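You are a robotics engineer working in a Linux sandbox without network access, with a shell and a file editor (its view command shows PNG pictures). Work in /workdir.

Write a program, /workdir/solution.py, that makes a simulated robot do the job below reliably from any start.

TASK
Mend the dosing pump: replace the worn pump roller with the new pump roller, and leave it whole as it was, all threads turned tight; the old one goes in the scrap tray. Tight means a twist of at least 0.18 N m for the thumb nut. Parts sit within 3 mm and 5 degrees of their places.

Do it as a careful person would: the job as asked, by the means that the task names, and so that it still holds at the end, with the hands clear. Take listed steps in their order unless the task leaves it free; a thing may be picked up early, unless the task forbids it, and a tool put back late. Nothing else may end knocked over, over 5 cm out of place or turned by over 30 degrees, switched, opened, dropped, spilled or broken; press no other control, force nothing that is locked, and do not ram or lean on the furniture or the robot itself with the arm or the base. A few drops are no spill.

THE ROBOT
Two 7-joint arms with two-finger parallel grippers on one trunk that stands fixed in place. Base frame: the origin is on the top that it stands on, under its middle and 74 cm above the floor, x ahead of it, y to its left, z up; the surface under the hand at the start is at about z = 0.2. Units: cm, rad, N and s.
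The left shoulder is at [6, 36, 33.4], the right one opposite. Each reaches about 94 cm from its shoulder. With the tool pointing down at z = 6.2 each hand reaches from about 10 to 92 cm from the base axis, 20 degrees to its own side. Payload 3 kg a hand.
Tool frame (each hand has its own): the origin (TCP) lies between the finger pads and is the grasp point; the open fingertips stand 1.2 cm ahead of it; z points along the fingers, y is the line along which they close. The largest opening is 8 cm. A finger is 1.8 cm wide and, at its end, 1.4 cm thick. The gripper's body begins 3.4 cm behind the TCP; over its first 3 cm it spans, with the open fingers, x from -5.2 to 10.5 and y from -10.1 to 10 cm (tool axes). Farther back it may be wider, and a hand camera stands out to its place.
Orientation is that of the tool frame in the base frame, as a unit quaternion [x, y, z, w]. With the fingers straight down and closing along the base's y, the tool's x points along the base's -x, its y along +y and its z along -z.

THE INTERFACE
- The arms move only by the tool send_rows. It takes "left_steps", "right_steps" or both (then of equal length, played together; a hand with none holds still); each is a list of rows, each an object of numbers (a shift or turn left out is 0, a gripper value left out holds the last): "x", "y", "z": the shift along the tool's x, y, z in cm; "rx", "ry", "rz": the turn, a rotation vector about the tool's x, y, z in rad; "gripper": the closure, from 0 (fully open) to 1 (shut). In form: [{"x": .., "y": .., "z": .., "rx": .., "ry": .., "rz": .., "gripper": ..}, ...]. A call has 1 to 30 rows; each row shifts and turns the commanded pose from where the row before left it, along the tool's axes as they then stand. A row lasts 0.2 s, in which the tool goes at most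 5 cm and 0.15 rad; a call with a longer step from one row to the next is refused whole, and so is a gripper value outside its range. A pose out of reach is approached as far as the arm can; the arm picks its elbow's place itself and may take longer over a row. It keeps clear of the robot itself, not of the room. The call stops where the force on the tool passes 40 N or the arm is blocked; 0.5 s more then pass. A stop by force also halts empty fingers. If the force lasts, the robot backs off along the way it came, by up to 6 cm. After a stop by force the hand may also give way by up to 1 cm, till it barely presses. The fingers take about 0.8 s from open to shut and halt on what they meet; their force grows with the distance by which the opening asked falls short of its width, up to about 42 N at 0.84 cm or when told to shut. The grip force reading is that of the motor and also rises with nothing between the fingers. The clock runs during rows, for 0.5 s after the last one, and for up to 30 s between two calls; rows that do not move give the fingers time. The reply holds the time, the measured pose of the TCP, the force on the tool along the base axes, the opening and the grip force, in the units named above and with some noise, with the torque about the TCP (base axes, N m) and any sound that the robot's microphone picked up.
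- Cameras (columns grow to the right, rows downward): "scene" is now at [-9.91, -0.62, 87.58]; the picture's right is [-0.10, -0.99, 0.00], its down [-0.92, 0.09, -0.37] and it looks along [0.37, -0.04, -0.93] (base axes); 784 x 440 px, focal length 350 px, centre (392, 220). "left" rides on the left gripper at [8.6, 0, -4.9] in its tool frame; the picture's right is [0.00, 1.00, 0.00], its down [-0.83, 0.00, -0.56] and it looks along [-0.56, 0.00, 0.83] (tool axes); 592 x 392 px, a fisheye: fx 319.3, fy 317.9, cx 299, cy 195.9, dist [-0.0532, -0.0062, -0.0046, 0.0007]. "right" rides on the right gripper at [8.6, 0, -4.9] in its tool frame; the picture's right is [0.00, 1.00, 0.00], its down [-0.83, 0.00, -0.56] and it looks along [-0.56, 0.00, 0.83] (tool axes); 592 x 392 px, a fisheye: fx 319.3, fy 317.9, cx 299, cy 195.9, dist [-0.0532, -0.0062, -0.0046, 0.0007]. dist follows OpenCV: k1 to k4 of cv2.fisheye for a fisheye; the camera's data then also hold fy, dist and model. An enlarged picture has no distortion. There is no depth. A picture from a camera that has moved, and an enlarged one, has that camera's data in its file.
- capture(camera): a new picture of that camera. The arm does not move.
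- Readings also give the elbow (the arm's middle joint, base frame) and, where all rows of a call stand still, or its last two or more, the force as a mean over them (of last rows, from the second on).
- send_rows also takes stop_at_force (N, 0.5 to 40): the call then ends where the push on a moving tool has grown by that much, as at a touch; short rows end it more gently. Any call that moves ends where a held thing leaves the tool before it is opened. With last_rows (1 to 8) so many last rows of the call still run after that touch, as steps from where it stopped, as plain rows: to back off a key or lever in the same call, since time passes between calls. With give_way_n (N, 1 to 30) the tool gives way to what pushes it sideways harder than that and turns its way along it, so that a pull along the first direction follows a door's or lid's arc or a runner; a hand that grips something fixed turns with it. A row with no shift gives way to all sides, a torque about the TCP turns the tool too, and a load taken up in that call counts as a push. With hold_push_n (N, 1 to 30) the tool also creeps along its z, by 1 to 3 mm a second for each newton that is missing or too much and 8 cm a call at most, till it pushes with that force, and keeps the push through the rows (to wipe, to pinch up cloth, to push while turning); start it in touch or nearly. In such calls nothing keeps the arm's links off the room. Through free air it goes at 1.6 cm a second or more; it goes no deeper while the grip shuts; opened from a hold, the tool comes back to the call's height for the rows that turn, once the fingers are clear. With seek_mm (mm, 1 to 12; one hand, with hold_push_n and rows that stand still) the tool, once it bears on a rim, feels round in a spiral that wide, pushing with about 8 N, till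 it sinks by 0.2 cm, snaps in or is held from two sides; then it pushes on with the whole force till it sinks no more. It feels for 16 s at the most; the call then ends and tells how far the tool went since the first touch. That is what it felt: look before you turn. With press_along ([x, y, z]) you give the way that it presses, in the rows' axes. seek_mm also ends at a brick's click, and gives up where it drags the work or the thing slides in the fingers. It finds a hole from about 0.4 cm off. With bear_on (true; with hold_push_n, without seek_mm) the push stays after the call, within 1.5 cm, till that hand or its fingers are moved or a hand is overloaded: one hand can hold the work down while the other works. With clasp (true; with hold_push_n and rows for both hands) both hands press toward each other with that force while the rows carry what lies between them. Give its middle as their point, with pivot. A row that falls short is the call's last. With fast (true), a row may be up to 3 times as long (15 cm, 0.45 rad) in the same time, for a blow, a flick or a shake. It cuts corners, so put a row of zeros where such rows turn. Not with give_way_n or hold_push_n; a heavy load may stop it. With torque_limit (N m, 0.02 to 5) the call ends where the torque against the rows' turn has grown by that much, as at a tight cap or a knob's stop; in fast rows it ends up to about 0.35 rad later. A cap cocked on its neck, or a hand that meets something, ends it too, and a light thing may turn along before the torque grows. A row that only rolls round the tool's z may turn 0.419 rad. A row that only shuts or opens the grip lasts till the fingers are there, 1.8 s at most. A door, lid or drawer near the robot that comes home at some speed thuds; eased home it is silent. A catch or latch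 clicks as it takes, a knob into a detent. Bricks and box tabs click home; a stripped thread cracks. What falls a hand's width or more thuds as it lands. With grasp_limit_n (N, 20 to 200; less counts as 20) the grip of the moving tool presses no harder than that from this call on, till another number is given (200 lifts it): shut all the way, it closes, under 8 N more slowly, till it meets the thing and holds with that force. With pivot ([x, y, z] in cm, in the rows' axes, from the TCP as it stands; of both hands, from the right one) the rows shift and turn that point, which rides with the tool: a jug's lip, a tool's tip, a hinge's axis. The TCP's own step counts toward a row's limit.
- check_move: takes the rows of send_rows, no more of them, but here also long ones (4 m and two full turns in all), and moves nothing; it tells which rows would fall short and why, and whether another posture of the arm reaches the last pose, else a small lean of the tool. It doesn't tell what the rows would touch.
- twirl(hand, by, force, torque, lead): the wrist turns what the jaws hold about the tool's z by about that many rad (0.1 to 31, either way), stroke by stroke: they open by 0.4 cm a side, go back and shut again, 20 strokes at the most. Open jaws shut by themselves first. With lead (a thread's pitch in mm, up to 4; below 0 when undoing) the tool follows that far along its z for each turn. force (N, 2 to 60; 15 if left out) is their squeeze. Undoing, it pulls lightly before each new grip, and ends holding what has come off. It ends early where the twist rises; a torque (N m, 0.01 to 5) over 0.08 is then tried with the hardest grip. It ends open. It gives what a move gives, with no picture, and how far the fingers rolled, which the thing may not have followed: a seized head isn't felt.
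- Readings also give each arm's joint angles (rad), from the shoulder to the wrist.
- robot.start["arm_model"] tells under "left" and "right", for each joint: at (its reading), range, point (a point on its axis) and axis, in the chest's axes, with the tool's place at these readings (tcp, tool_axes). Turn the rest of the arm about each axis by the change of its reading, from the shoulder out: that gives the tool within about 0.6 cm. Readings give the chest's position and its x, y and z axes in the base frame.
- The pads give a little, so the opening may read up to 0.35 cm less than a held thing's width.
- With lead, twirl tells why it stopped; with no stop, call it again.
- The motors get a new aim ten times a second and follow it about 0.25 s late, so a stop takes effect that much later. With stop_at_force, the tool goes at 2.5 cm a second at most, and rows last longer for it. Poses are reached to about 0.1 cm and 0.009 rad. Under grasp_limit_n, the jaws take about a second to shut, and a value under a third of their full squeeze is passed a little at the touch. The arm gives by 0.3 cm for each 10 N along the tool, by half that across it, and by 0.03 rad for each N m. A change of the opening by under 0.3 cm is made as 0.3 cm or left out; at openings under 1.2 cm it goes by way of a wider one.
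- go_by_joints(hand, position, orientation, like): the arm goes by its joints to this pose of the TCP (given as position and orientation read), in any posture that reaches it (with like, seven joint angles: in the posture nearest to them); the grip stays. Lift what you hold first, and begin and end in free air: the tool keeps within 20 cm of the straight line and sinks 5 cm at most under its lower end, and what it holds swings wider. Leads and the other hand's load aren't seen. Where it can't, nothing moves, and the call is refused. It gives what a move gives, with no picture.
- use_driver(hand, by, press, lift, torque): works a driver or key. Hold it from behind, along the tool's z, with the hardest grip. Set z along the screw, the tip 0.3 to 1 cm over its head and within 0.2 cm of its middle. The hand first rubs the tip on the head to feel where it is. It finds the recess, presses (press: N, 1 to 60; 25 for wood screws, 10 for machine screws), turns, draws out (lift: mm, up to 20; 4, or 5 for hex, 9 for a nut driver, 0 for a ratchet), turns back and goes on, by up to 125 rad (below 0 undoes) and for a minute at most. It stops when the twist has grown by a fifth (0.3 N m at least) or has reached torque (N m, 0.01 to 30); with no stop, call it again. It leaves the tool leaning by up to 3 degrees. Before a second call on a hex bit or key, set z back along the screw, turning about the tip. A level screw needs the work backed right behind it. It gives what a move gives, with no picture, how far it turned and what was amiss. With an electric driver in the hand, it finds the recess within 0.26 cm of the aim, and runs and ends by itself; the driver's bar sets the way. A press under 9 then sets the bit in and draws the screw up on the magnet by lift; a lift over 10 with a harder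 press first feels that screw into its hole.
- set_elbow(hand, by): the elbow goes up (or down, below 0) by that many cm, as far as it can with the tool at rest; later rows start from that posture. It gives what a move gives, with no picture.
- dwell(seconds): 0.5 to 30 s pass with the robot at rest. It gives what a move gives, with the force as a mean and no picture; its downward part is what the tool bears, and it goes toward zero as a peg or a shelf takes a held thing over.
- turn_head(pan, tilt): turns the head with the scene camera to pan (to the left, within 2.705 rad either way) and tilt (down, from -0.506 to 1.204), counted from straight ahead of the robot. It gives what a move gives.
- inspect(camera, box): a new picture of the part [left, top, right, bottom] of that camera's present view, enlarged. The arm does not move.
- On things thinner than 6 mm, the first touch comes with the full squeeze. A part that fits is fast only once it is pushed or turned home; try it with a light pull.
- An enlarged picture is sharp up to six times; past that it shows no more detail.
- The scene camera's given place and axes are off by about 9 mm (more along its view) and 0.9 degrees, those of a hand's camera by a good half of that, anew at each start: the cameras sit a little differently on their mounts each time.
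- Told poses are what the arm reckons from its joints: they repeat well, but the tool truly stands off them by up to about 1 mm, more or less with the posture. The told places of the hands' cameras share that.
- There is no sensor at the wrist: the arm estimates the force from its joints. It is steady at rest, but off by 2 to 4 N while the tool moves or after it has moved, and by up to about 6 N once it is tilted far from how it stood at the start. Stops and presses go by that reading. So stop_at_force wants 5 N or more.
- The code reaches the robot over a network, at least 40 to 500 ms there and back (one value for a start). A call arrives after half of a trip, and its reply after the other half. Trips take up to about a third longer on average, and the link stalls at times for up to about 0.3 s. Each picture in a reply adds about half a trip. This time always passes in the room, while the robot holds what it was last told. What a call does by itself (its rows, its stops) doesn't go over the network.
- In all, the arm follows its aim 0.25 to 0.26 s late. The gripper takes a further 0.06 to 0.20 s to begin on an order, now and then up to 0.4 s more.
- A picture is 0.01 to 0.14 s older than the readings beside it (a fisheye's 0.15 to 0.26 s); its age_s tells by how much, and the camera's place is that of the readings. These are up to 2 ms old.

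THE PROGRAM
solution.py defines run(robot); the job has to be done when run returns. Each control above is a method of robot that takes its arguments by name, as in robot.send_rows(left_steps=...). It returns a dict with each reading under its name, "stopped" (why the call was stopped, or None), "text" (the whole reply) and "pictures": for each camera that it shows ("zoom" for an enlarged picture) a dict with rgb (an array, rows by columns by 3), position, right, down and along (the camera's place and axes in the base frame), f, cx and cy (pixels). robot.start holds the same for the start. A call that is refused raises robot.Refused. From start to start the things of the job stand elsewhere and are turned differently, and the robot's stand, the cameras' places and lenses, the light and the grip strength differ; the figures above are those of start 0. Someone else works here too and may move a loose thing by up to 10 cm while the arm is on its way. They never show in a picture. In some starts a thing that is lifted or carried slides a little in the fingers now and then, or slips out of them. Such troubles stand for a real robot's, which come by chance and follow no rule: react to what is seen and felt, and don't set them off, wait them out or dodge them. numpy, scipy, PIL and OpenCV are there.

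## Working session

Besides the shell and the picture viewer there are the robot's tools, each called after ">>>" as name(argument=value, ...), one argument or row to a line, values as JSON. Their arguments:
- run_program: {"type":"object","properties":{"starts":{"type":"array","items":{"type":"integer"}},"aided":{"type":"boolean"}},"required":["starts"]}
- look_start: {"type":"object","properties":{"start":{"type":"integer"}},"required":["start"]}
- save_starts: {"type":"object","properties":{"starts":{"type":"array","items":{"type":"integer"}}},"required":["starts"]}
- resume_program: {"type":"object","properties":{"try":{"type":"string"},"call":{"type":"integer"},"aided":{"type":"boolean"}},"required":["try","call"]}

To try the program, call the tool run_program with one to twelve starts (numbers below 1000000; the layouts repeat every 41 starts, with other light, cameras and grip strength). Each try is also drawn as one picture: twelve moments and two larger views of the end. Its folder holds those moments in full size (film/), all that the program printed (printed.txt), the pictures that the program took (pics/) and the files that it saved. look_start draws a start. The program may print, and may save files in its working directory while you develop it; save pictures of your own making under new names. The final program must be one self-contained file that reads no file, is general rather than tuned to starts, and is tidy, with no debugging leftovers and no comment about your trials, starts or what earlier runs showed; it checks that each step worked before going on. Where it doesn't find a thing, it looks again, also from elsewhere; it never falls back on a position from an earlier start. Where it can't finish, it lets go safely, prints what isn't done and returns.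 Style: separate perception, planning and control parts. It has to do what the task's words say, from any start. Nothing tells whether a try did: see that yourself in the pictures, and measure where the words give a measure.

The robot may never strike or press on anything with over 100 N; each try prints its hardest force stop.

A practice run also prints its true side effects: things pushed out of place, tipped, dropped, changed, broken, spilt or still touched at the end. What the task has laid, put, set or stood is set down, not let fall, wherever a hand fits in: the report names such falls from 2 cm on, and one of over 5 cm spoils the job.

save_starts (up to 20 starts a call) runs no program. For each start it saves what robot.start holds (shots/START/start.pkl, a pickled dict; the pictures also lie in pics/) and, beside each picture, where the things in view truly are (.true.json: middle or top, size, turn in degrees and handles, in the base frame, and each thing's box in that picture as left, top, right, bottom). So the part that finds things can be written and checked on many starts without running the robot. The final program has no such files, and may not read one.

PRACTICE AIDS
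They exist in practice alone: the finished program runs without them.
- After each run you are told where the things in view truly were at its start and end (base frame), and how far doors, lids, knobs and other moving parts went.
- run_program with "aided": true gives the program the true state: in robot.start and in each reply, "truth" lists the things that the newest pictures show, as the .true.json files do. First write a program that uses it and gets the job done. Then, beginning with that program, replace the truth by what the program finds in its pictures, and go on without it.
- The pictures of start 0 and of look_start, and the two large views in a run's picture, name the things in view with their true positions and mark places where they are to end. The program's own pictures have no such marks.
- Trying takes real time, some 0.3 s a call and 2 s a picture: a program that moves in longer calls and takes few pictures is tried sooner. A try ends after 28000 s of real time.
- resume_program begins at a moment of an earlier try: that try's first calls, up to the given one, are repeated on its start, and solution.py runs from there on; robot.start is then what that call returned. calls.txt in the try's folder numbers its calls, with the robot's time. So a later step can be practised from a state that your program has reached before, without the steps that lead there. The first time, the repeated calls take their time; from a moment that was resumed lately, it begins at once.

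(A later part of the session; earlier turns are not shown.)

View /workdir/dev/m0.png

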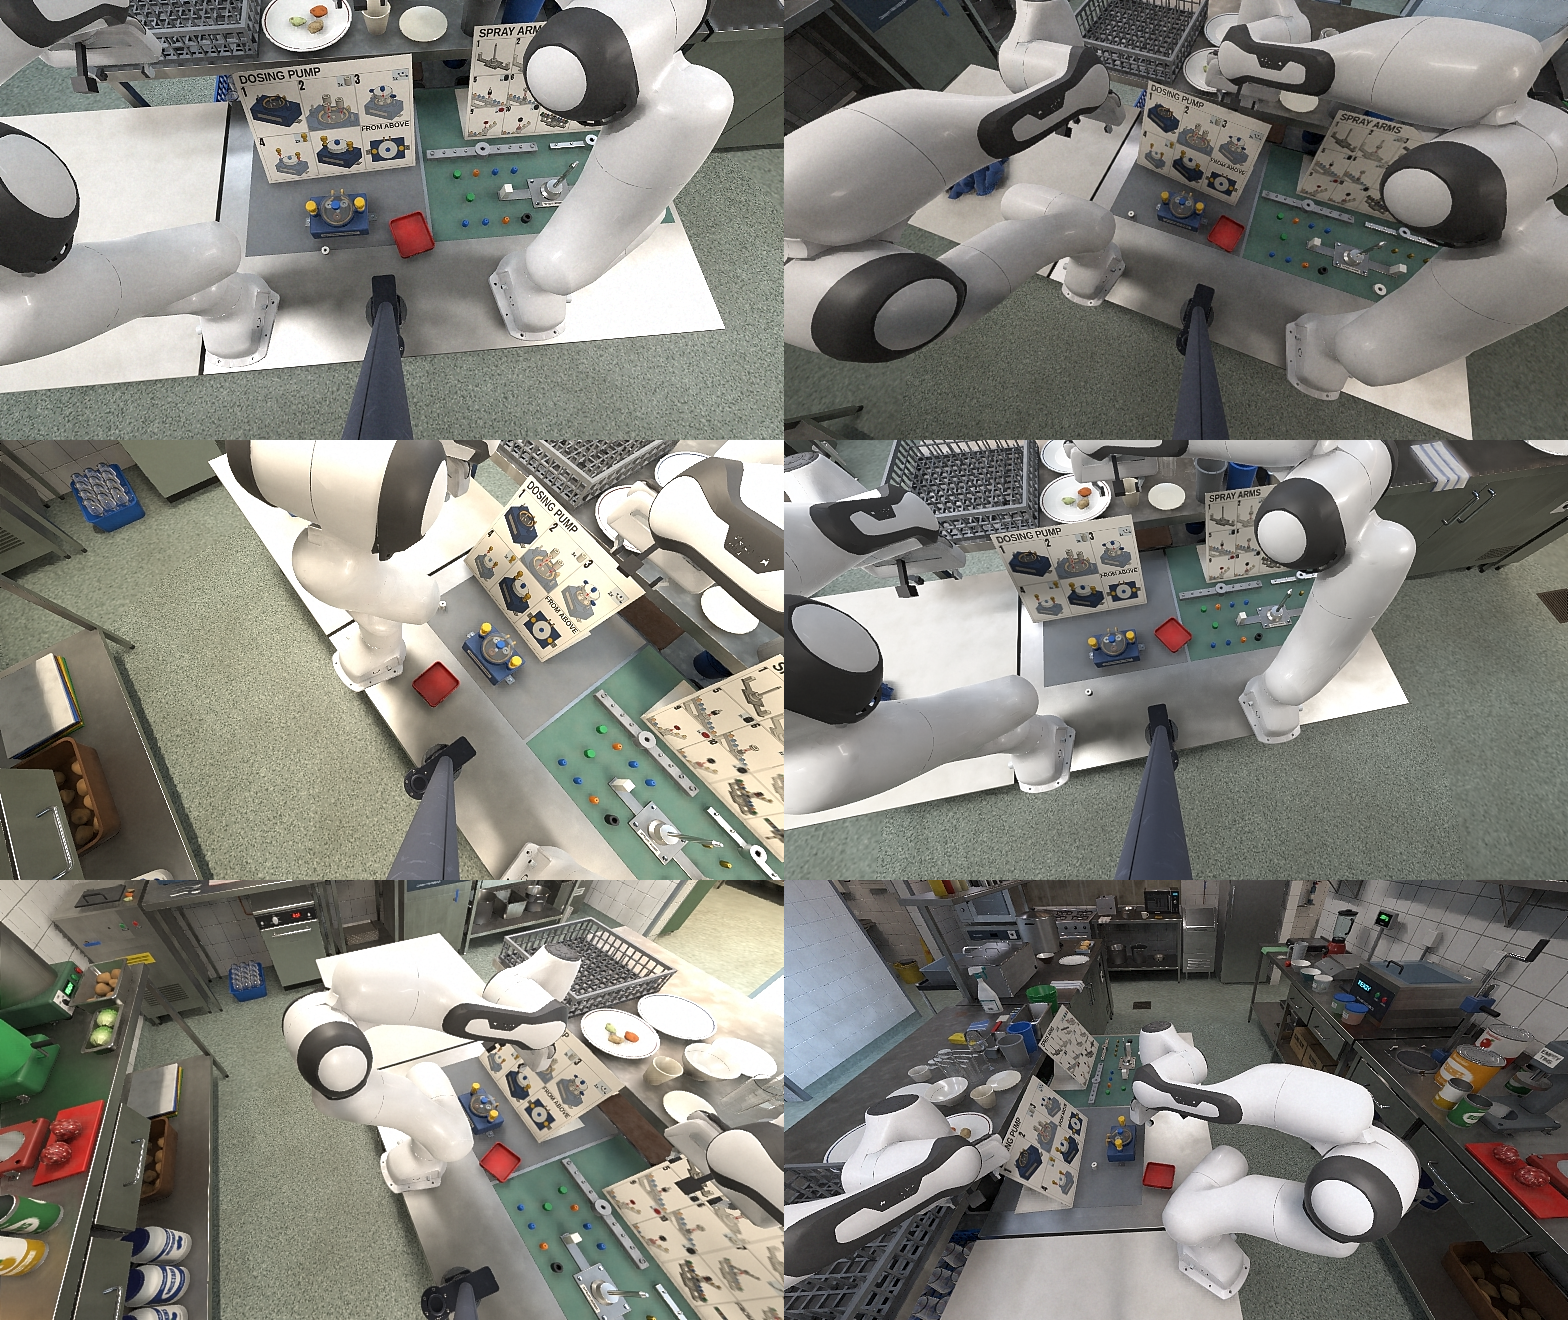

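```bash
cd /workdir && cat > dev/summ.py <<'E'
import json,pickle,sys,glob,os
import numpy as np
for s in sorted(int(os.path.basename(p)) for p in glob.glob('shots/*')):
    d=pickle.load(open(f'shots/{s}/start.pkl','rb'))
    t=[]
    for c in ('scene','left','right'):
        t+=json.load(open(f'shots/{s}/pics/000_{c}.true.json'))['things']
    g=lambda n:[x for x in t if x['name']==n]
    cov=g('pump cover'); new=[x for x in g('pump roller') if x['centre'][2]<4]; w=g('worn pump roller'); sc=g('doser scrap'); lf=g('dosing pump leaflet')
    c=cov[0] if cov else None
    def rel(p):
        a=np.radians(c['yaw']+90); v=np.array(p[:2])-c['centre'][:2]
        return np.round([np.cos(a)*v[0]+np.sin(a)*v[1],-np.sin(a)*v[0]+np.cos(a)*v[1]],1)
    print(s,'pump',c and (c['centre'],c['yaw']),'worn',w and rel(w[0]['centre']),'new',new and (new[0]['centre'],new[0]['tilt'],list(map(float,rel(new[0]['centre'])))),'tray',sc and sc[0]['top'],'leaf',lf and (list(map(float,rel(lf[0]['centre']))),lf[0]['yaw']))
E
python3 dev/summ.py
```

```text
0 pump ([26.0, 10.5, 8.6], -90.0) worn [-2.2  0. ] new ([17.1, 14.5, 1.3], 10, [-8.9, 4.0]) tray [19.6, -8.2, 0.6] leaf ([23.3, -0.5], -87.0)
1 pump ([31.0, 15.5, 8.6], -90.0) worn [-2.2  0. ] new ([24.2, 32.2, 1.3], 0, [-6.8, 16.7]) tray [28.6, -1.5, 0.6] leaf ([21.8, 2.2], -98.0)
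2 pump ([31.0, 15.5, 8.6], -90.0) worn [-2.2  0. ] new ([29.8, 37.4, 1.3], 0, [-1.2, 21.9]) tray [12.3, 18.1, 0.4] leaf ([23.0, 9.9], -96.0)
3 pump ([31.0, 10.5, 8.6], -90.0) worn [-2.2  0. ] new ([17.6, 21.2, 1.1], 0, [-13.4, 10.7]) tray [33.1, -9.8, 0.6] leaf ([26.6, 7.9], -89.0)
4 pump ([31.0, 45.5, 8.6], -90.0) worn [-2.2  0. ] new ([19.1, 62.6, 1.1], 0, [-11.9, 17.1]) tray [28.3, 26.5, 0.6] leaf ([23.5, 3.6], -90.0)
5 pump ([53.4, -44.9, 8.6], -45.0) worn [-2.2  0.1] new ([53.7, -31.0, 1.3], 0, [10.0, 9.6]) tray [32.5, -44.7, 0.5] leaf ([25.9, 5.2], -42.0)
6 pump ([31.0, 15.5, 8.6], -90.0) worn [-2.2  0. ] new ([39.5, 9.4, 1.3], 0, [8.5, -6.1]) tray [28.2, -3.9, 0.6] leaf ([28.1, 4.9], -94.0)
7 pump ([26.0, 10.5, 8.6], -90.0) worn [-2.2  0. ] new ([30.1, -1.3, 1.3], 0, [4.1, -11.8]) tray [20.0, -9.1, 0.6] leaf ([26.5, -0.1], -86.0)
8 pump ([26.0, 10.5, 8.6], -90.0) worn [-2.2  0. ] new ([12.2, 19.7, 1.1], 0, [-13.8, 9.2]) tray [21.3, -5.9, 0.6] leaf ([25.3, 3.6], -97.0)
9 pump ([31.0, 10.5, 8.6], -90.0) worn [-2.2  0. ] new ([40.8, 23.2, 1.3], 0, [9.8, 12.7]) tray [31.4, -11.9, 0.6] leaf ([24.2, 5.7], -91.0)
10 pump ([26.0, 10.5, 8.6], -90.0) worn [-2.2  0. ] new ([35.4, 4.8, 1.3], 0, [9.4, -5.7]) tray [22.1, -8.4, 0.6] leaf ([26.6, 1.3], -98.0)
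11 pump ([21.0, 10.5, 8.6], -90.0) worn [-2.2  0. ] new ([15.9, 25.4, 1.3], 0, [-5.1, 14.9]) tray [20.8, -6.9, 0.6] leaf ([21.4, 5.1], -91.0)
12 pump ([31.0, 15.5, 8.6], -90.0) worn [-2.2  0. ] new ([29.1, 36.8, 1.3], 0, [-1.9, 21.3]) tray [29.2, -1.0, 0.6] leaf ([26.5, 2.8], -91.0)
13 pump ([26.0, 10.5, 8.6], -90.0) worn [-2.2  0. ] new ([15.8, 24.8, 1.1], 0, [-10.2, 14.3]) tray [25.5, -9.6, 0.6] leaf []
14 pump ([31.0, 15.5, 8.6], -90.0) worn [-2.2  0. ] new ([26.6, 35.8, 1.3], 0, [-4.4, 20.3]) tray [35.2, -6.7, 0.6] leaf ([27.2, 2.0], -87.0)
15 pump ([31.0, 20.5, 8.6], -90.0) worn [-2.2  0. ] new ([13.3, 17.1, 1.1], 0, [-17.7, -3.4]) tray [37.4, 3.3, 0.6] leaf ([28.4, 9.5], -92.0)
16 pump ([26.0, 10.5, 8.6], -90.0) worn [-2.2  0. ] new ([15.6, 2.2, 1.1], 0, [-10.4, -8.3]) tray [23.5, -7.8, 0.6] leaf ([22.4, 0.8], -72.0)
17 pump ([26.0, 10.5, 8.6], -90.0) worn [-2.2  0. ] new ([13.3, 24.4, 1.1], 0, [-12.7, 13.9]) tray [30.8, -8.8, 0.6] leaf ([27.9, 6.8], -88.0)
18 pump ([26.0, 10.5, 8.6], -90.0) worn [-2.2  0. ] new ([14.2, 12.3, 1.1], 0, [-11.8, 1.8]) tray [16.5, -2.1, 0.6] leaf ([20.8, 8.0], -85.0)
19 pump ([26.0, 10.5, 8.6], -90.0) worn [-2.2  0. ] new ([34.6, 30.3, 1.3], 0, [8.6, 19.8]) tray [22.6, -6.8, 0.6] leaf ([26.6, -2.8], -89.0)
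20 pump ([26.0, 10.5, 8.6], -90.0) worn [-2.2  0. ] new ([42.0, 29.1, 1.3], 0, [16.0, 18.6]) tray [14.9, -2.5, 0.5] leaf ([29.3, 5.1], -92.0)
21 pump ([26.0, 10.5, 8.6], -90.0) worn [-2.2  0. ] new ([18.8, 21.7, 1.3], 0, [-7.2, 11.2]) tray [16.6, -6.8, 0.6] leaf ([22.8, 2.1], -78.0)
22 pump ([31.0, 10.5, 8.6], -90.0) worn [-2.2  0. ] new ([21.4, 20.9, 1.1], 0, [-9.6, 10.4]) tray [22.8, -9.5, 0.6] leaf ([21.5, 2.1], -76.0)
23 pump ([31.0, 35.5, 8.6], -90.0) worn [-2.2  0. ] new ([17.8, 60.9, 1.1], 0, [-13.2, 25.4]) tray [21.9, 19.0, 0.6] leaf ([24.8, 9.3], -90.0)
24 pump ([26.0, 10.5, 8.6], -90.0) worn [-2.2  0. ] new ([17.3, 16.2, 1.3], 12, [-8.7, 5.7]) tray [25.2, -8.0, 0.6] leaf ([19.5, -1.6], -85.0)
25 pump ([31.0, 10.5, 8.6], -90.0) worn [-2.2  0. ] new ([27.8, 21.6, 1.3], 0, [-3.2, 11.1]) tray [31.0, -10.4, 0.6] leaf ([24.1, 2.0], -104.0)
26 pump ([26.0, 10.5, 8.6], -90.0) worn [-2.2  0. ] new ([13.4, 23.3, 1.1], 0, [-12.6, 12.8]) tray [17.0, -7.5, 0.6] leaf ([22.1, 5.7], -76.0)
27 pump ([31.0, 35.5, 8.6], -90.0) worn [-2.2  0. ] new ([21.4, 53.3, 1.1], 0, [-9.6, 17.8]) tray [31.9, 19.9, 0.6] leaf ([27.8, -1.0], -88.0)
28 pump ([31.0, 35.5, 8.6], -90.0) worn [-2.2  0. ] new ([24.0, 56.2, 1.3], 0, [-7.0, 20.7]) tray [34.9, 18.0, 0.6] leaf ([25.9, -1.8], -94.0)
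29 pump ([31.0, 15.5, 8.6], -90.0) worn [-2.2  0. ] new ([31.0, 31.7, 1.3], 0, [0.0, 16.2]) tray [19.4, 3.3, 0.5] leaf ([18.4, 5.5], -92.0)
```

View /workdir/dev/m2.png

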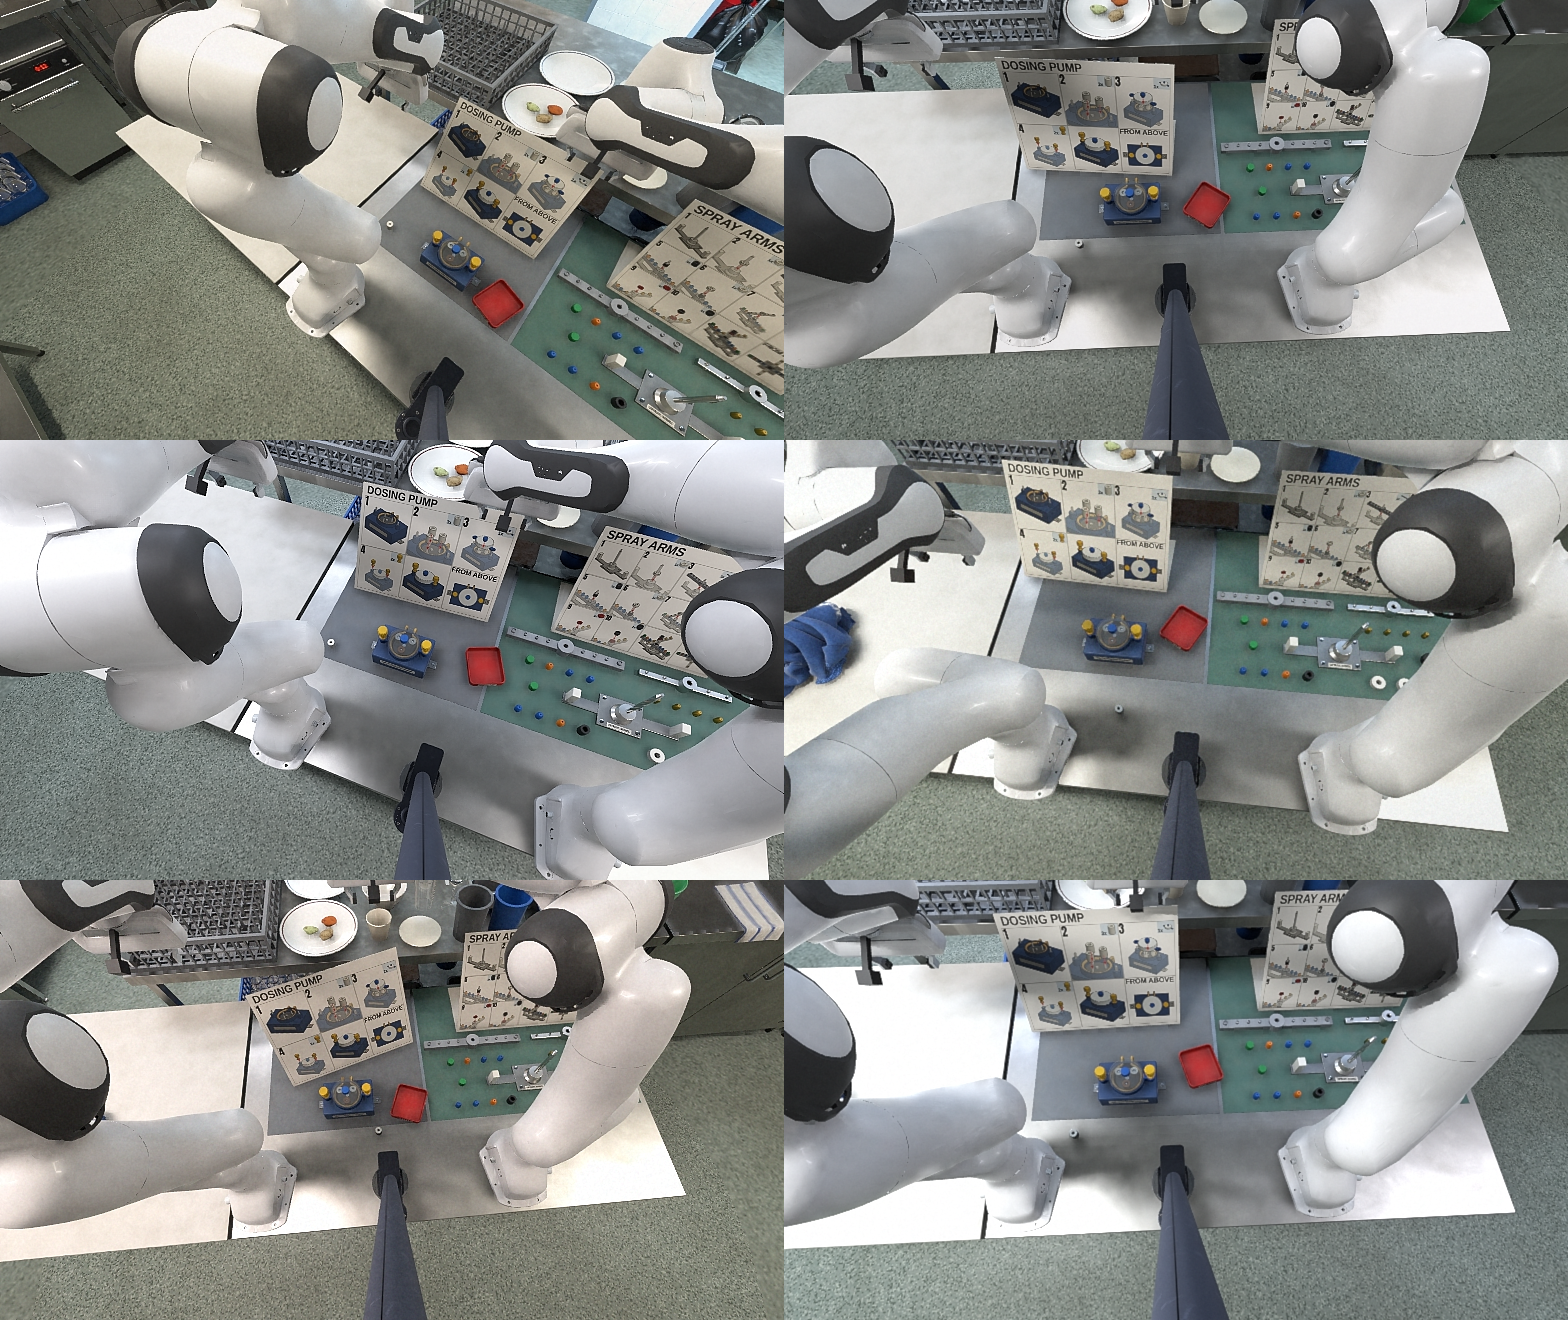

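```bash
cd /workdir && cat > solution.py <<'E'
import numpy as np
def run(robot):
    print([m for m in dir(robot) if not m.startswith('_')])
    for box in ([228,50,420,190],[235,65,330,130],[300,55,420,125],[250,120,345,185],[320,115,420,180],[295,180,385,260],[315,240,335,260]):
        r=robot.inspect(camera='scene',box=box)
        print(r['text'])
        p=r['pictures']['zoom']
        print({k:(v if k!='rgb' else v.shape) for k,v in p.items()})
E
```

```text
(no output)
```

>>> run_program(
  starts=[0],
  aided=true,
)

```text
start 0: the program ran to its end; ended at 2 s after 7 calls; force stops 0; side effects: none; picture: runs/003_start0/film.png
truly, at the start (base frame, cm): pump roller middle [17.1, 14.5, 1.3], turned 62.0 degrees; pump roller middle [27.1, 8.6, 6.9], turned -90.0 degrees; pump roller middle [27.1, 12.4, 6.9], turned -90.0 degrees; pump cover middle [26.0, 10.5, 8.6], turned -90.0 degrees; thumb nut middle [26.0, 16.5, 9.1], turned -90.0 degrees; thumb nut middle [26.0, 4.5, 9.1], turned -90.0 degrees; worn pump roller middle [23.8, 10.5, 6.9], turned -90.0 degrees; doser scrap top [19.6, -8.2, 0.6], turned -76.0 degrees; coffee cup middle [81.2, -3.9, 17.3], turned -20.0 degrees; dosing pump leaflet middle [49.3, 10.0, 13.5], turned -87.0 degrees; onion end middle [80.0, 14.1, 15.9], turned -70.0 degrees; saucer middle [79.0, -17.0, 14.9], turned -90.0 degrees; carrot end middle [85.9, 13.2, 15.8], turned -79.0 degrees; dinner plate middle [83.5, 16.5, 15.2], turned -50.0 degrees; cabbage stalk middle [83.0, 19.0, 16.0], turned -90.0 degrees; cutlery cup middle [78.0, -32.5, 20.3], turned -90.0 degrees
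truly, at the end (base frame, cm): pump roller middle [17.1, 14.5, 1.3], turned 62.0 degrees; pump roller middle [27.1, 8.6, 6.9], turned -90.0 degrees; pump roller middle [27.1, 12.4, 6.9], turned -90.0 degrees; pump cover middle [26.0, 10.5, 8.6], turned -90.0 degrees; thumb nut middle [26.0, 16.5, 9.1], turned -90.0 degrees; thumb nut middle [26.0, 4.5, 9.1], turned -90.0 degrees; worn pump roller middle [23.8, 10.5, 6.9], turned -90.0 degrees; doser scrap top [19.6, -8.2, 0.6], turned -76.0 degrees; coffee cup middle [81.2, -3.9, 17.3], turned -20.0 degrees; dosing pump leaflet middle [49.3, 10.0, 13.5], turned -87.0 degrees; onion end middle [80.0, 14.1, 15.9], turned -70.0 degrees; saucer middle [79.0, -17.0, 14.9], turned -90.0 degrees; carrot end middle [85.9, 13.2, 15.8], turned -79.0 degrees; dinner plate middle [83.5, 16.5, 15.2], turned -50.0 degrees; cabbage stalk middle [83.0, 19.0, 16.0], turned -90.0 degrees; cutlery cup middle [78.0, -32.5, 20.3], turned -90.0 degrees
['Refused', 'start']
3.14 times; it has an f, cx and cy of its own
{'position': array([-9.91, -0.62, 87.58]), 'right': array([-0.1008, -0.9949,  0.    ]), 'down': array([-0.9243,  0.0936, -0.3699]), 'along': array([ 0.368 , -0.0373, -0.9291]), 'f': 1100.8, 'cx': 605.7, 'cy': 534.3, 'age_s': 0.108, 'rgb': (440, 784, 3)}
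6.77 times; it has an f, cx and cy of its own
{'position': array([-9.91, -0.62, 87.58]), 'right': array([-0.1008, -0.9949,  0.    ]), 'down': array([-0.9243,  0.0936, -0.3699]), 'along': array([ 0.368 , -0.0373, -0.9291]), 'f': 2370.9, 'cx': 1133.2, 'cy': 1049.2, 'age_s': 0.095, 'rgb': (440, 784, 3)}
6.28 times; it has an f, cx and cy of its own
{'position': array([-9.91, -0.62, 87.58]), 'right': array([-0.1008, -0.9949,  0.    ]), 'down': array([-0.9243,  0.0936, -0.3699]), 'along': array([ 0.368 , -0.0373, -0.9291]), 'f': 2201.6, 'cx': 593.1, 'cy': 1037.1, 'age_s': 0.092, 'rgb': (440, 784, 3)}
6.77 times; it has an f, cx and cy of its own
{'position': array([-9.91, -0.62, 87.58]), 'right': array([-0.1008, -0.9949,  0.    ]), 'down': array([-0.9243,  0.0936, -0.3699]), 'along': array([ 0.368 , -0.0373, -0.9291]), 'f': 2370.9, 'cx': 1031.7, 'cy': 676.9, 'age_s': 0.089, 'rgb': (440, 784, 3)}
6.77 times; it has an f, cx and cy of its own
{'position': array([-9.91, -0.62, 87.58]), 'right': array([-0.1008, -0.9949,  0.    ]), 'down': array([-0.9243,  0.0936, -0.3699]), 'along': array([ 0.368 , -0.0373, -0.9291]), 'f': 2370.9, 'cx': 540.9, 'cy': 710.8, 'age_s': 0.086, 'rgb': (440, 784, 3)}
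5.50 times; it has an f, cx and cy of its own
{'position': array([-9.91, -0.62, 87.58]), 'right': array([-0.1008, -0.9949,  0.    ]), 'down': array([-0.9243,  0.0936, -0.3699]), 'along': array([ 0.368 , -0.0373, -0.9291]), 'f': 1926.4, 'cx': 678.0, 'cy': 220.0, 'age_s': 0.096, 'rgb': (440, 784, 3)}
16.00 times; it has an f, cx and cy of its own
{'position': array([-9.91, -0.62, 87.58]), 'right': array([-0.1008, -0.9949,  0.    ]), 'down': array([-0.9243,  0.0936, -0.3699]), 'along': array([ 0.368 , -0.0373, -0.9291]), 'f': 5604.0, 'cx': 1464.0, 'cy': -260.0, 'age_s': 0.096, 'rgb': (440, 784, 3)}
```

```bash
cd /workdir && ls runs/003_start0 runs/003_start0/pics; cat runs/003_start0/calls.txt; cat > dev/mont.py <<'E'
import sys
from PIL import Image, ImageDraw
out=sys.argv[1]; cols=int(sys.argv[2]); files=sys.argv[3:]
ims=[Image.open(f).convert('RGB') for f in files]
w=max(i.width for i in ims);h=max(i.height for i in ims)
rows=(len(ims)+cols-1)//cols
M=Image.new('RGB',(w*cols,h*rows))
for k,(i,f) in enumerate(zip(ims,files)):
    ImageDraw.Draw(i).text((2,2),'/'.join(f.split('/')[-3:]),fill=(255,0,255))
    M.paste(i,(w*(k%cols),h*(k//cols)))
if M.width>1800: M=M.resize((1800,int(M.height*1800/M.width)),Image.LANCZOS)
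M.save(out)
E
python3 dev/mont.py dev/a.png 2 runs/003_start0/pics/00[2-7]*zoom*.png
```

```text
runs/003_start0:
calls.txt
film
film.png
pics
printed.txt
solution.py

runs/003_start0/pics:
000_left.json
000_left.png
000_right.json
000_right.png
000_scene.json
000_scene.png
001_zoom.json
001_zoom.png
002_zoom.json
002_zoom.png
003_zoom.json
003_zoom.png
004_zoom.json
004_zoom.png
005_zoom.json
005_zoom.png
006_zoom.json
006_zoom.png
007_zoom.json
007_zoom.png
1 0.1 s inspect
2 0.3 s inspect
3 0.6 s inspect
4 0.8 s inspect
5 1.0 s inspect
6 1.2 s inspect
7 1.4 s inspect
```

View /workdir/dev/a.png

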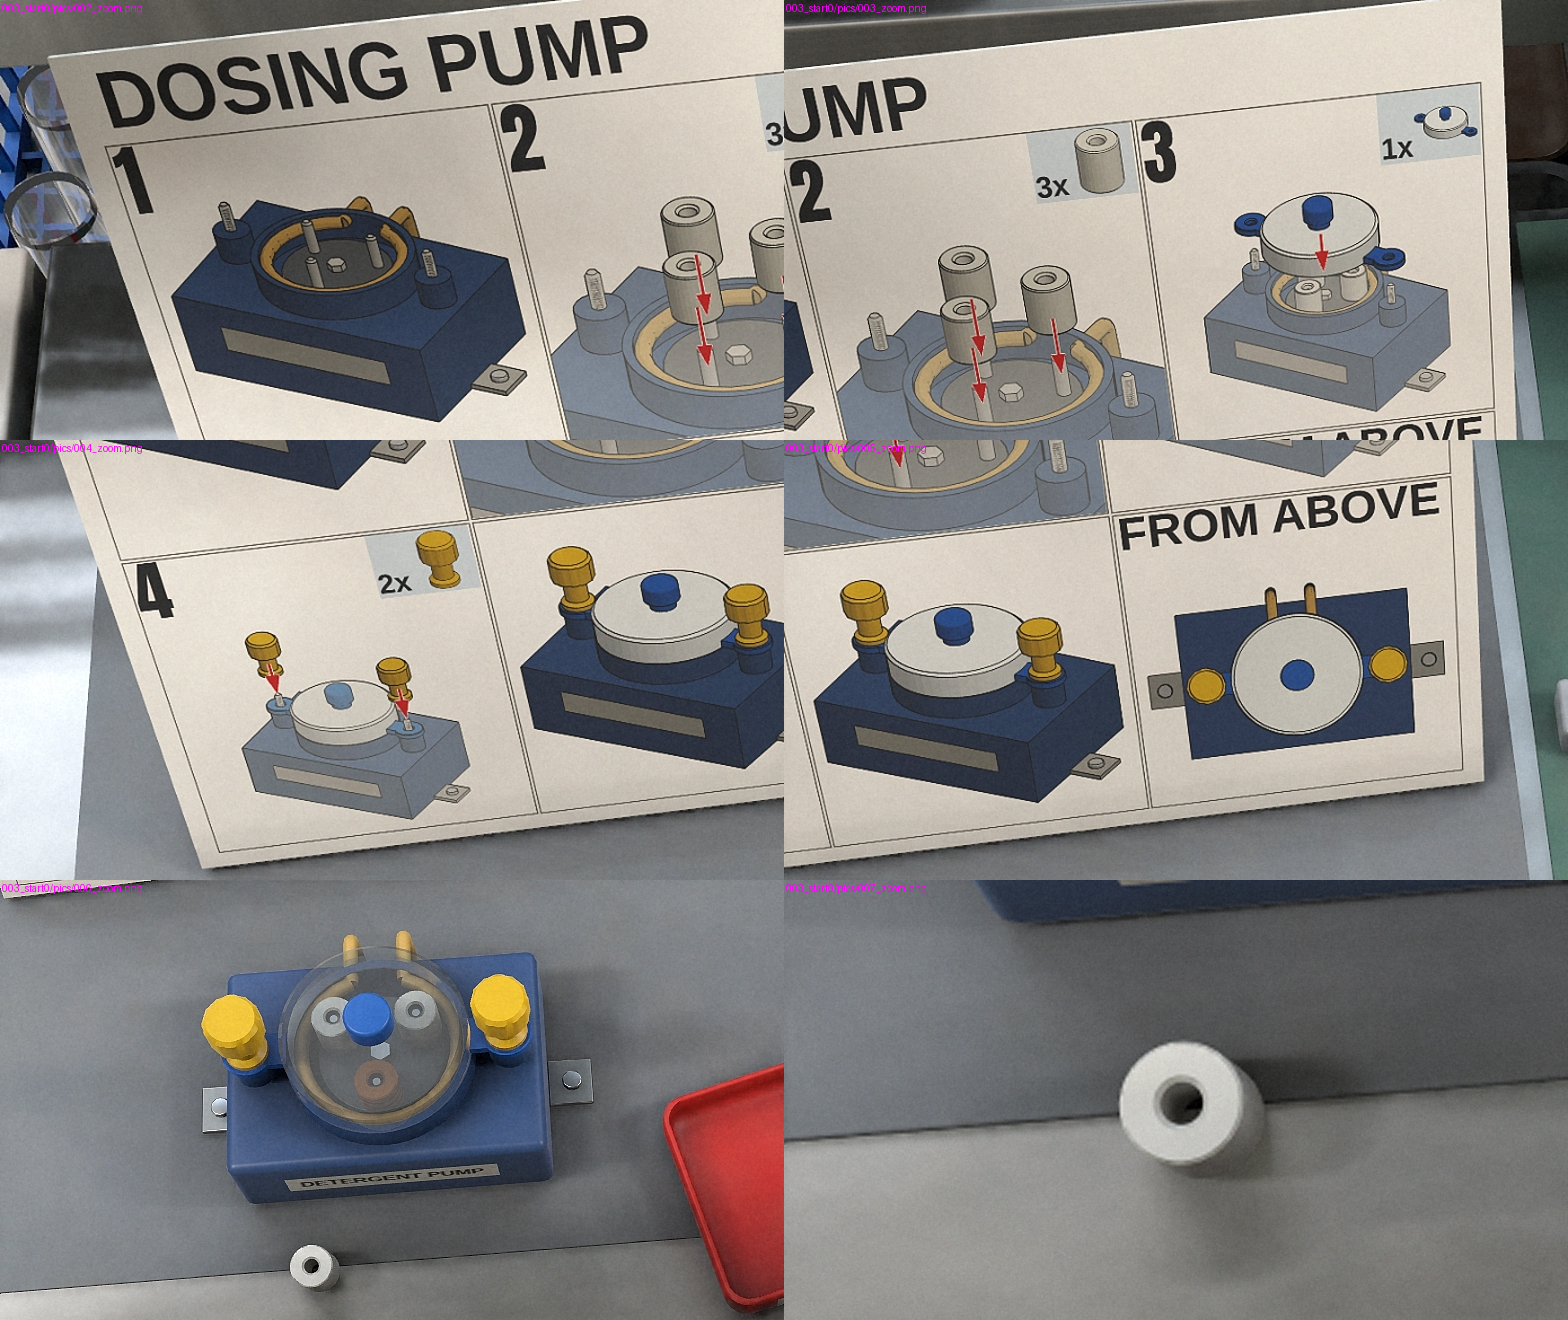

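```bash
cd /workdir && cat > dev/cam.py <<'E'
import pickle,numpy as np
from scipy.spatial.transform import Rotation as Rot
np.set_printoptions(precision=3,suppress=True,linewidth=160)
for s in range(8):
    d=pickle.load(open(f'shots/{s}/start.pkl','rb'))
    for h in ('left','right'):
        p=d['pictures'][h]; R=Rot.from_quat(d[h+'_orientation']).as_matrix()
        print(s,h,R.T@(p['position']-d[h+'_position']),R.T@p['along'],p['f'],p['fy'],p['cx'],p['cy'],p['dist'],d[h+'_joint angles'])
    print(d['pictures']['scene']['f'],d['pictures']['scene']['rgb'].shape,d['pictures']['left']['rgb'].shape, d['arm_model']['left']['point'][0])
E
python3 dev/cam.py
cat > dev/base.py <<'E'
import numpy as np, pickle
from scipy.spatial.transform import Rotation as Rot
np.set_printoptions(precision=3,suppress=True,linewidth=160)
def down(yaw):
    return Rot.from_euler('z',yaw).as_matrix()@np.diag([-1.,1,-1])
class H:
    def __init__(s,robot,name):
        s.r=robot;s.n=name;s.last=robot.start
    def call(s,fn,show=True,**k):
        r=getattr(s.r,fn)(**k)
        if s.n+'_position' in r: s.last=r
        if show:
            o='left' if s.n=='right' else 'right'
            print('>>',fn,{a:b for a,b in k.items() if 'steps' not in a},list(r.get('pictures',{})))
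            print('   '+' | '.join(l for l in r['text'].split('\n') if not l.startswith((o,'chest','head',s.n+'_elbow'))).replace(s.n+'_',''))
        return r
    @property
    def p(s): return np.array(s.last[s.n+'_position'])
    @property
    def R(s): return Rot.from_quat(s.last[s.n+'_orientation']).as_matrix()
    def rows(s,p,R=None,step=4.,turn=0.14,grip=None):
        p0,R0=s.p,s.R
        R=R0 if R is None else R
        d=np.array(p)-p0; rv=Rot.from_matrix(R0.T@R).as_rotvec()
        n=max(1,int(np.ceil(max(np.linalg.norm(d)/step,np.linalg.norm(rv)/turn))))
        out=[]
        for i in range(n):
            Ri=R0@Rot.from_rotvec(rv*i/n).as_matrix()
            v=Ri.T@d/n
            row=dict(zip(('x','y','z','rx','ry','rz'),map(float,[*v,*(rv/n)])))
            if grip is not None: row['gripper']=1-grip/8
            out.append(row)
        return out
    def send(s,rows,**k):
        for i in range(0,len(rows),30):
            r=s.call('send_rows',**{s.n+'_steps':rows[i:i+30]},**k)
            if r['stopped']: break
        return r
    def go(s,p,R=None,step=4.,grip=None,**k):
        return s.send(s.rows(p,R,step,grip=grip),**k)
    def grip(s,w,**k):
        return s.send([{'gripper':1-w/8}],**k)
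def truth(r,name):
    t=r['truth']
    if isinstance(t,dict): t=t['things']
    return [x for x in t if x['name']==name]
def tell(r):
    t=r['truth']
    if isinstance(t,dict): t=t['things']
    for x in t:
        if any(k in x['name'] for k in('roller','nut','cover')): print('      T',x['name'],x['centre'],x['yaw'],x['tilt'])
E
cat dev/base.py > solution.py; cat >> solution.py <<'E'
def run(robot):
    h=H(robot,'right')
    c=np.array(truth(robot.start,'pump cover')[0]['centre'])
    h.go([c[0]+5,c[1],38],down(0))
    for z in (26,20,15):
        h.go([c[0],c[1],z],down(0))
        h.go([c[0],c[1],z],down(0))
        tell(h.call('capture',camera='right'))
    h.call('inspect',camera='right',box=[150,100,450,300])
    n=c+[0,-6,0]
    h.go([n[0],n[1],15],down(0),grip=4)
    h.call('capture',camera='right')
    h.go([n[0],n[1],10.5],down(0),step=1)
    h.go([n[0],n[1],10.5],down(0),step=1)
    h.call('capture',camera='right')
    for i in range(3):
        r=h.call('twirl',hand='right',by=-20,force=25,lead=-1.0)
        print({k:v for k,v in r.items() if not k.startswith(('left','right','text'))})
        tell(h.call('capture',camera='right'))
        if r['right_width']<2.7: break
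    h.go(h.p+[0,0,3],step=0.5,stop_at_force=10)
    tell(h.call('capture',camera='right'))
    h.call('inspect',camera='right',box=[180,232,420,392])
E
```

```text
0 left [ 8.72  -0.02  -4.783] [-0.564 -0.001  0.826] 319.3 317.9 299.0 195.9 [-0.053 -0.006 -0.005  0.001] [-0.304, -0.389, 0.01, 2.419, 0.005, 1.114, -0.297]
0 right [ 8.64   0.063 -4.91 ] [-0.563  0.001  0.827] 319.3 317.9 299.0 195.9 [-0.053 -0.006 -0.005  0.001] [0.522, 0.264, 0.086, 1.585, -0.023, 1.293, 0.611]
350.3 (440, 784, 3) (392, 592, 3) [6.0, 36.0, 0.0]
1 left [ 8.74  0.11 -4.76] [-0.562 -0.     0.827] 319.3 317.9 299.0 195.9 [-0.053 -0.006 -0.005  0.001] [-0.01, -0.979, -0.162, 2.822, -0.14, 1.295, -0.063]
1 right [ 8.55   0.09  -4.917] [-0.561 -0.001  0.828] 319.3 317.9 299.0 195.9 [-0.053 -0.006 -0.005  0.001] [0.649, 0.349, 0.082, 1.628, -0.031, 1.166, 0.74]
262.2 (440, 784, 3) (392, 592, 3) [6.0, 36.0, 0.0]
2 left [ 8.67 -0.13 -4.8 ] [-0.563 -0.001  0.827] 319.3 317.9 299.0 195.9 [-0.053 -0.006 -0.005  0.001] [-0.613, -0.497, 0.033, 2.7, 0.019, 0.941, -0.597]
2 right [ 8.68  0.01 -4.91] [-0.563 -0.001  0.827] 319.3 317.9 299.0 195.9 [-0.053 -0.006 -0.005  0.001] [0.744, 0.169, 0.086, 1.721, -0.014, 1.253, 0.833]
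312.8 (440, 784, 3) (392, 592, 3) [6.0, 36.0, 0.0]
3 left [ 8.49  0.09 -4.81] [-0.562 -0.001  0.827] 319.3 317.9 299.0 195.9 [-0.053 -0.006 -0.005  0.001] [-0.312, -0.361, -0.009, 2.52, -0.003, 0.983, -0.319]
3 right [ 8.54  -0.057 -4.92 ] [-0.563 -0.001  0.827] 319.3 317.9 299.0 195.9 [-0.053 -0.006 -0.005  0.001] [0.525, 0.23, 0.077, 1.62, -0.019, 1.293, 0.607]
271.8 (440, 784, 3) (392, 592, 3) [6.0, 36.0, 0.0]
4 left [ 8.49 -0.07 -4.78] [-0.562  0.001  0.827] 319.3 317.9 299.0 195.9 [-0.053 -0.006 -0.005  0.001] [0.087, -0.925, -0.384, 2.819, -0.323, 1.229, -0.038]
4 right [ 8.61  -0.093 -4.913] [-0.562 -0.     0.827] 319.3 317.9 299.0 195.9 [-0.053 -0.006 -0.005  0.001] [0.658, 0.094, 0.087, 1.977, -0.009, 1.072, 0.749]
275.5 (440, 784, 3) (392, 592, 3) [6.0, 36.0, 0.0]
5 left [ 8.6  -0.12 -4.8 ] [-0.562  0.     0.827] 319.3 317.9 299.0 195.9 [-0.053 -0.006 -0.005  0.001] [0.51, 0.047, 0.195, 2.061, -0.01, 1.033, 0.71]
5 right [ 8.66   0.003 -4.903] [-0.563 -0.     0.827] 319.3 317.9 299.0 195.9 [-0.053 -0.006 -0.005  0.001] [0.072, -0.998, -0.414, 2.817, -0.356, 1.3, -0.061]
279.0 (440, 784, 3) (392, 592, 3) [6.0, 36.0, 0.0]
6 left [ 8.8    0.03  -4.742] [-0.562 -0.001  0.827] 319.3 317.9 299.0 195.9 [-0.053 -0.006 -0.005  0.001] [-0.279, -0.353, 0.01, 2.438, 0.003, 1.056, -0.271]
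6 right [ 8.62  0.08 -4.9 ] [-0.562 -0.002  0.827] 319.3 317.9 299.0 195.9 [-0.053 -0.006 -0.005  0.001] [0.661, 0.073, 0.079, 1.957, -0.007, 1.112, 0.744]
270.8 (440, 784, 3) (392, 592, 3) [6.0, 36.0, 0.0]
7 left [ 8.43  0.11 -4.78] [-0.563  0.001  0.827] 319.3 317.9 299.0 195.9 [-0.053 -0.006 -0.005  0.001] [0.052, -0.269, 0.026, 2.442, 0.009, 0.969, 0.073]
7 right [ 8.56 -0.08 -4.94] [-0.563  0.     0.826] 319.3 317.9 299.0 195.9 [-0.053 -0.006 -0.005  0.001] [0.393, 0.052, 0.084, 1.916, -0.003, 1.173, 0.478]
316.2 (440, 784, 3) (392, 592, 3) [6.0, 36.0, 0.0]
```

>>> run_program(
  starts=[0],
  aided=true,
)

```text
start 0: the program ran to its end; ended at 198 s after 25 calls; force stops 0; side effects: doser nut1 is still touched; picture: runs/004_start0/film.png
truly, at the start (base frame, cm): pump roller middle [17.1, 14.5, 1.3], turned 62.0 degrees; pump roller middle [27.1, 8.6, 6.9], turned -90.0 degrees; pump roller middle [27.1, 12.4, 6.9], turned -90.0 degrees; pump cover middle [26.0, 10.5, 8.6], turned -90.0 degrees; thumb nut middle [26.0, 16.5, 9.1], turned -90.0 degrees; thumb nut middle [26.0, 4.5, 9.1], turned -90.0 degrees; worn pump roller middle [23.8, 10.5, 6.9], turned -90.0 degrees; doser scrap top [19.6, -8.2, 0.6], turned -76.0 degrees; coffee cup middle [81.2, -3.9, 17.3], turned -20.0 degrees; dosing pump leaflet middle [49.3, 10.0, 13.5], turned -87.0 degrees; onion end middle [80.0, 14.1, 15.9], turned -70.0 degrees; saucer middle [79.0, -17.0, 14.9], turned -90.0 degrees; carrot end middle [85.9, 13.2, 15.8], turned -79.0 degrees; dinner plate middle [83.5, 16.5, 15.2], turned -50.0 degrees; cabbage stalk middle [83.0, 19.0, 16.0], turned -90.0 degrees; cutlery cup middle [78.0, -32.5, 20.3], turned -90.0 degrees
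truly, at the end (base frame, cm): pump roller middle [17.1, 14.5, 1.3], turned 62.0 degrees; pump roller middle [27.1, 8.6, 6.9], turned -90.0 degrees; pump roller middle [27.1, 12.4, 6.9], turned -90.0 degrees; pump cover middle [26.0, 10.5, 8.6], turned -90.0 degrees; thumb nut middle [26.0, 16.5, 9.1], turned -90.0 degrees; thumb nut middle [25.9, 4.5, 13.2], turned 24.0 degrees; worn pump roller middle [23.8, 10.5, 6.9], turned -90.0 degrees; doser scrap top [19.6, -8.2, 0.6], turned -76.0 degrees; scrap tray middle [19.6, -8.2, 1.3], turned -76.0 degrees; dosing pump leaflet middle [49.3, 10.0, 13.5], turned -87.0 degrees; wash jet middle [21.7, -23.0, 1.1], turned -90.0 degrees; flushing cap middle [36.7, -23.0, 1.0], turned -90.0 degrees; flushing cap middle [29.2, -25.5, 1.0], turned -90.0 degrees; wash jet middle [21.7, -28.5, 1.1], turned -90.0 degrees; drive jet middle [36.7, -28.5, 1.1], turned -90.0 degrees; drive jet middle [21.7, -34.0, 1.1], turned -90.0 degrees
: 'worn pump roller', 'centre': [23.8, 10.5, 6.9], 'size': [2.0, 1.9, 2.2], 'yaw': -90.0, 'tilt': 0, 'foot_top_z': [5.8, 8.0]}, {'name': 'doser scrap', 'top': [19.6, -8.2, 0.6], 'size': [8.9, 10.4], 'yaw': -76.0}, {'name': 'scrap tray', 'centre': [19.6, -8.2, 1.3], 'size': [9.5, 11.0, 2.2], 'yaw': -76.0, 'tilt': 0, 'foot_top_z': [0.2, 2.4]}, {'name': 'dosing pump leaflet', 'centre': [49.3, 10.0, 13.5], 'size': [42.0, 19.3, 26.5], 'yaw': -87.0, 'tilt': 0, 'foot_top_z': [0.2, 26.7]}, {'name': 'wash jet', 'centre': [21.7, -23.0, 1.1], 'size': [1.7, 1.7, 1.8], 'yaw': -90.0, 'tilt': 0, 'foot_top_z': [0.2, 2.0]}, {'name': 'flushing cap', 'centre': [36.7, -23.0, 1.0], 'size': [2.2, 2.2, 1.6], 'yaw': -90.0, 'tilt': 0, 'foot_top_z': [0.2, 1.9]}, {'name': 'flushing cap', 'centre': [29.2, -25.5, 1.0], 'size':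 [2.2, 2.2, 1.6], 'yaw': -90.0, 'tilt': 0, 'foot_top_z': [0.2, 1.9]}, {'name': 'wash jet', 'centre': [21.7, -28.5, 1.1], 'size': [1.7, 1.7, 1.8], 'yaw': -90.0, 'tilt': 0, 'foot_top_z': [0.2, 2.0]}, {'name': 'drive jet', 'centre': [36.7, -28.5, 1.1], 'size': [1.7, 1.7, 1.8], 'yaw': -90.0, 'tilt': 0, 'foot_top_z': [0.2, 2.0]}, {'name': 'drive jet', 'centre': [21.7, -34.0, 1.1], 'size': [1.7, 1.7, 1.8], 'yaw': -90.0, 'tilt': 0, 'foot_top_z': [0.2, 2.0]}], 'pictures': {}}
>> capture {'camera': 'right'} ['right']
   taken
      T pump roller [17.1, 14.5, 1.3] 62.0 10
      T pump roller [27.1, 8.6, 6.9] -90.0 0
      T pump roller [27.1, 12.4, 6.9] -90.0 0
      T pump cover [26.0, 10.5, 8.6] -90.0 0
      T thumb nut [26.0, 16.5, 9.1] -90.0 0
      T thumb nut [26.0, 4.5, 10.2] 24.0 1
      T worn pump roller [23.8, 10.5, 6.9] -90.0 0
>> send_rows {'stop_at_force': 10} []
   time_s: 197.9 | position: [25.88, 4.52, 14.63] | orientation: [0.56, 0.828, 0.005, 0.001] | ft_force: [1.4, -0.8, -2.0] | moment: [0.19, 0.23, -0.04] | width: 2.48 | grip_force: 41.0 | joint angles: [-0.374, 0.508, 1.412, 2.512, -0.829, 0.714, -3.395] | right joints allow a turn about the tool's z of: [5.934, -0.349]
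>> capture {'camera': 'right'} ['right']
   taken
      T pump roller [17.1, 14.5, 1.3] 62.0 10
      T pump roller [27.1, 8.6, 6.9] -90.0 0
      T pump roller [27.1, 12.4, 6.9] -90.0 0
      T pump cover [26.0, 10.5, 8.6] -90.0 0
      T thumb nut [26.0, 16.5, 9.1] -90.0 0
      T thumb nut [25.9, 4.5, 13.2] 24.0 1
      T worn pump roller [23.8, 10.5, 6.9] -90.0 0
>> inspect {'camera': 'right', 'box': [180, 232, 420, 392]} ['zoom']
   1.93 times; it has an f, cx and cy of its own
```

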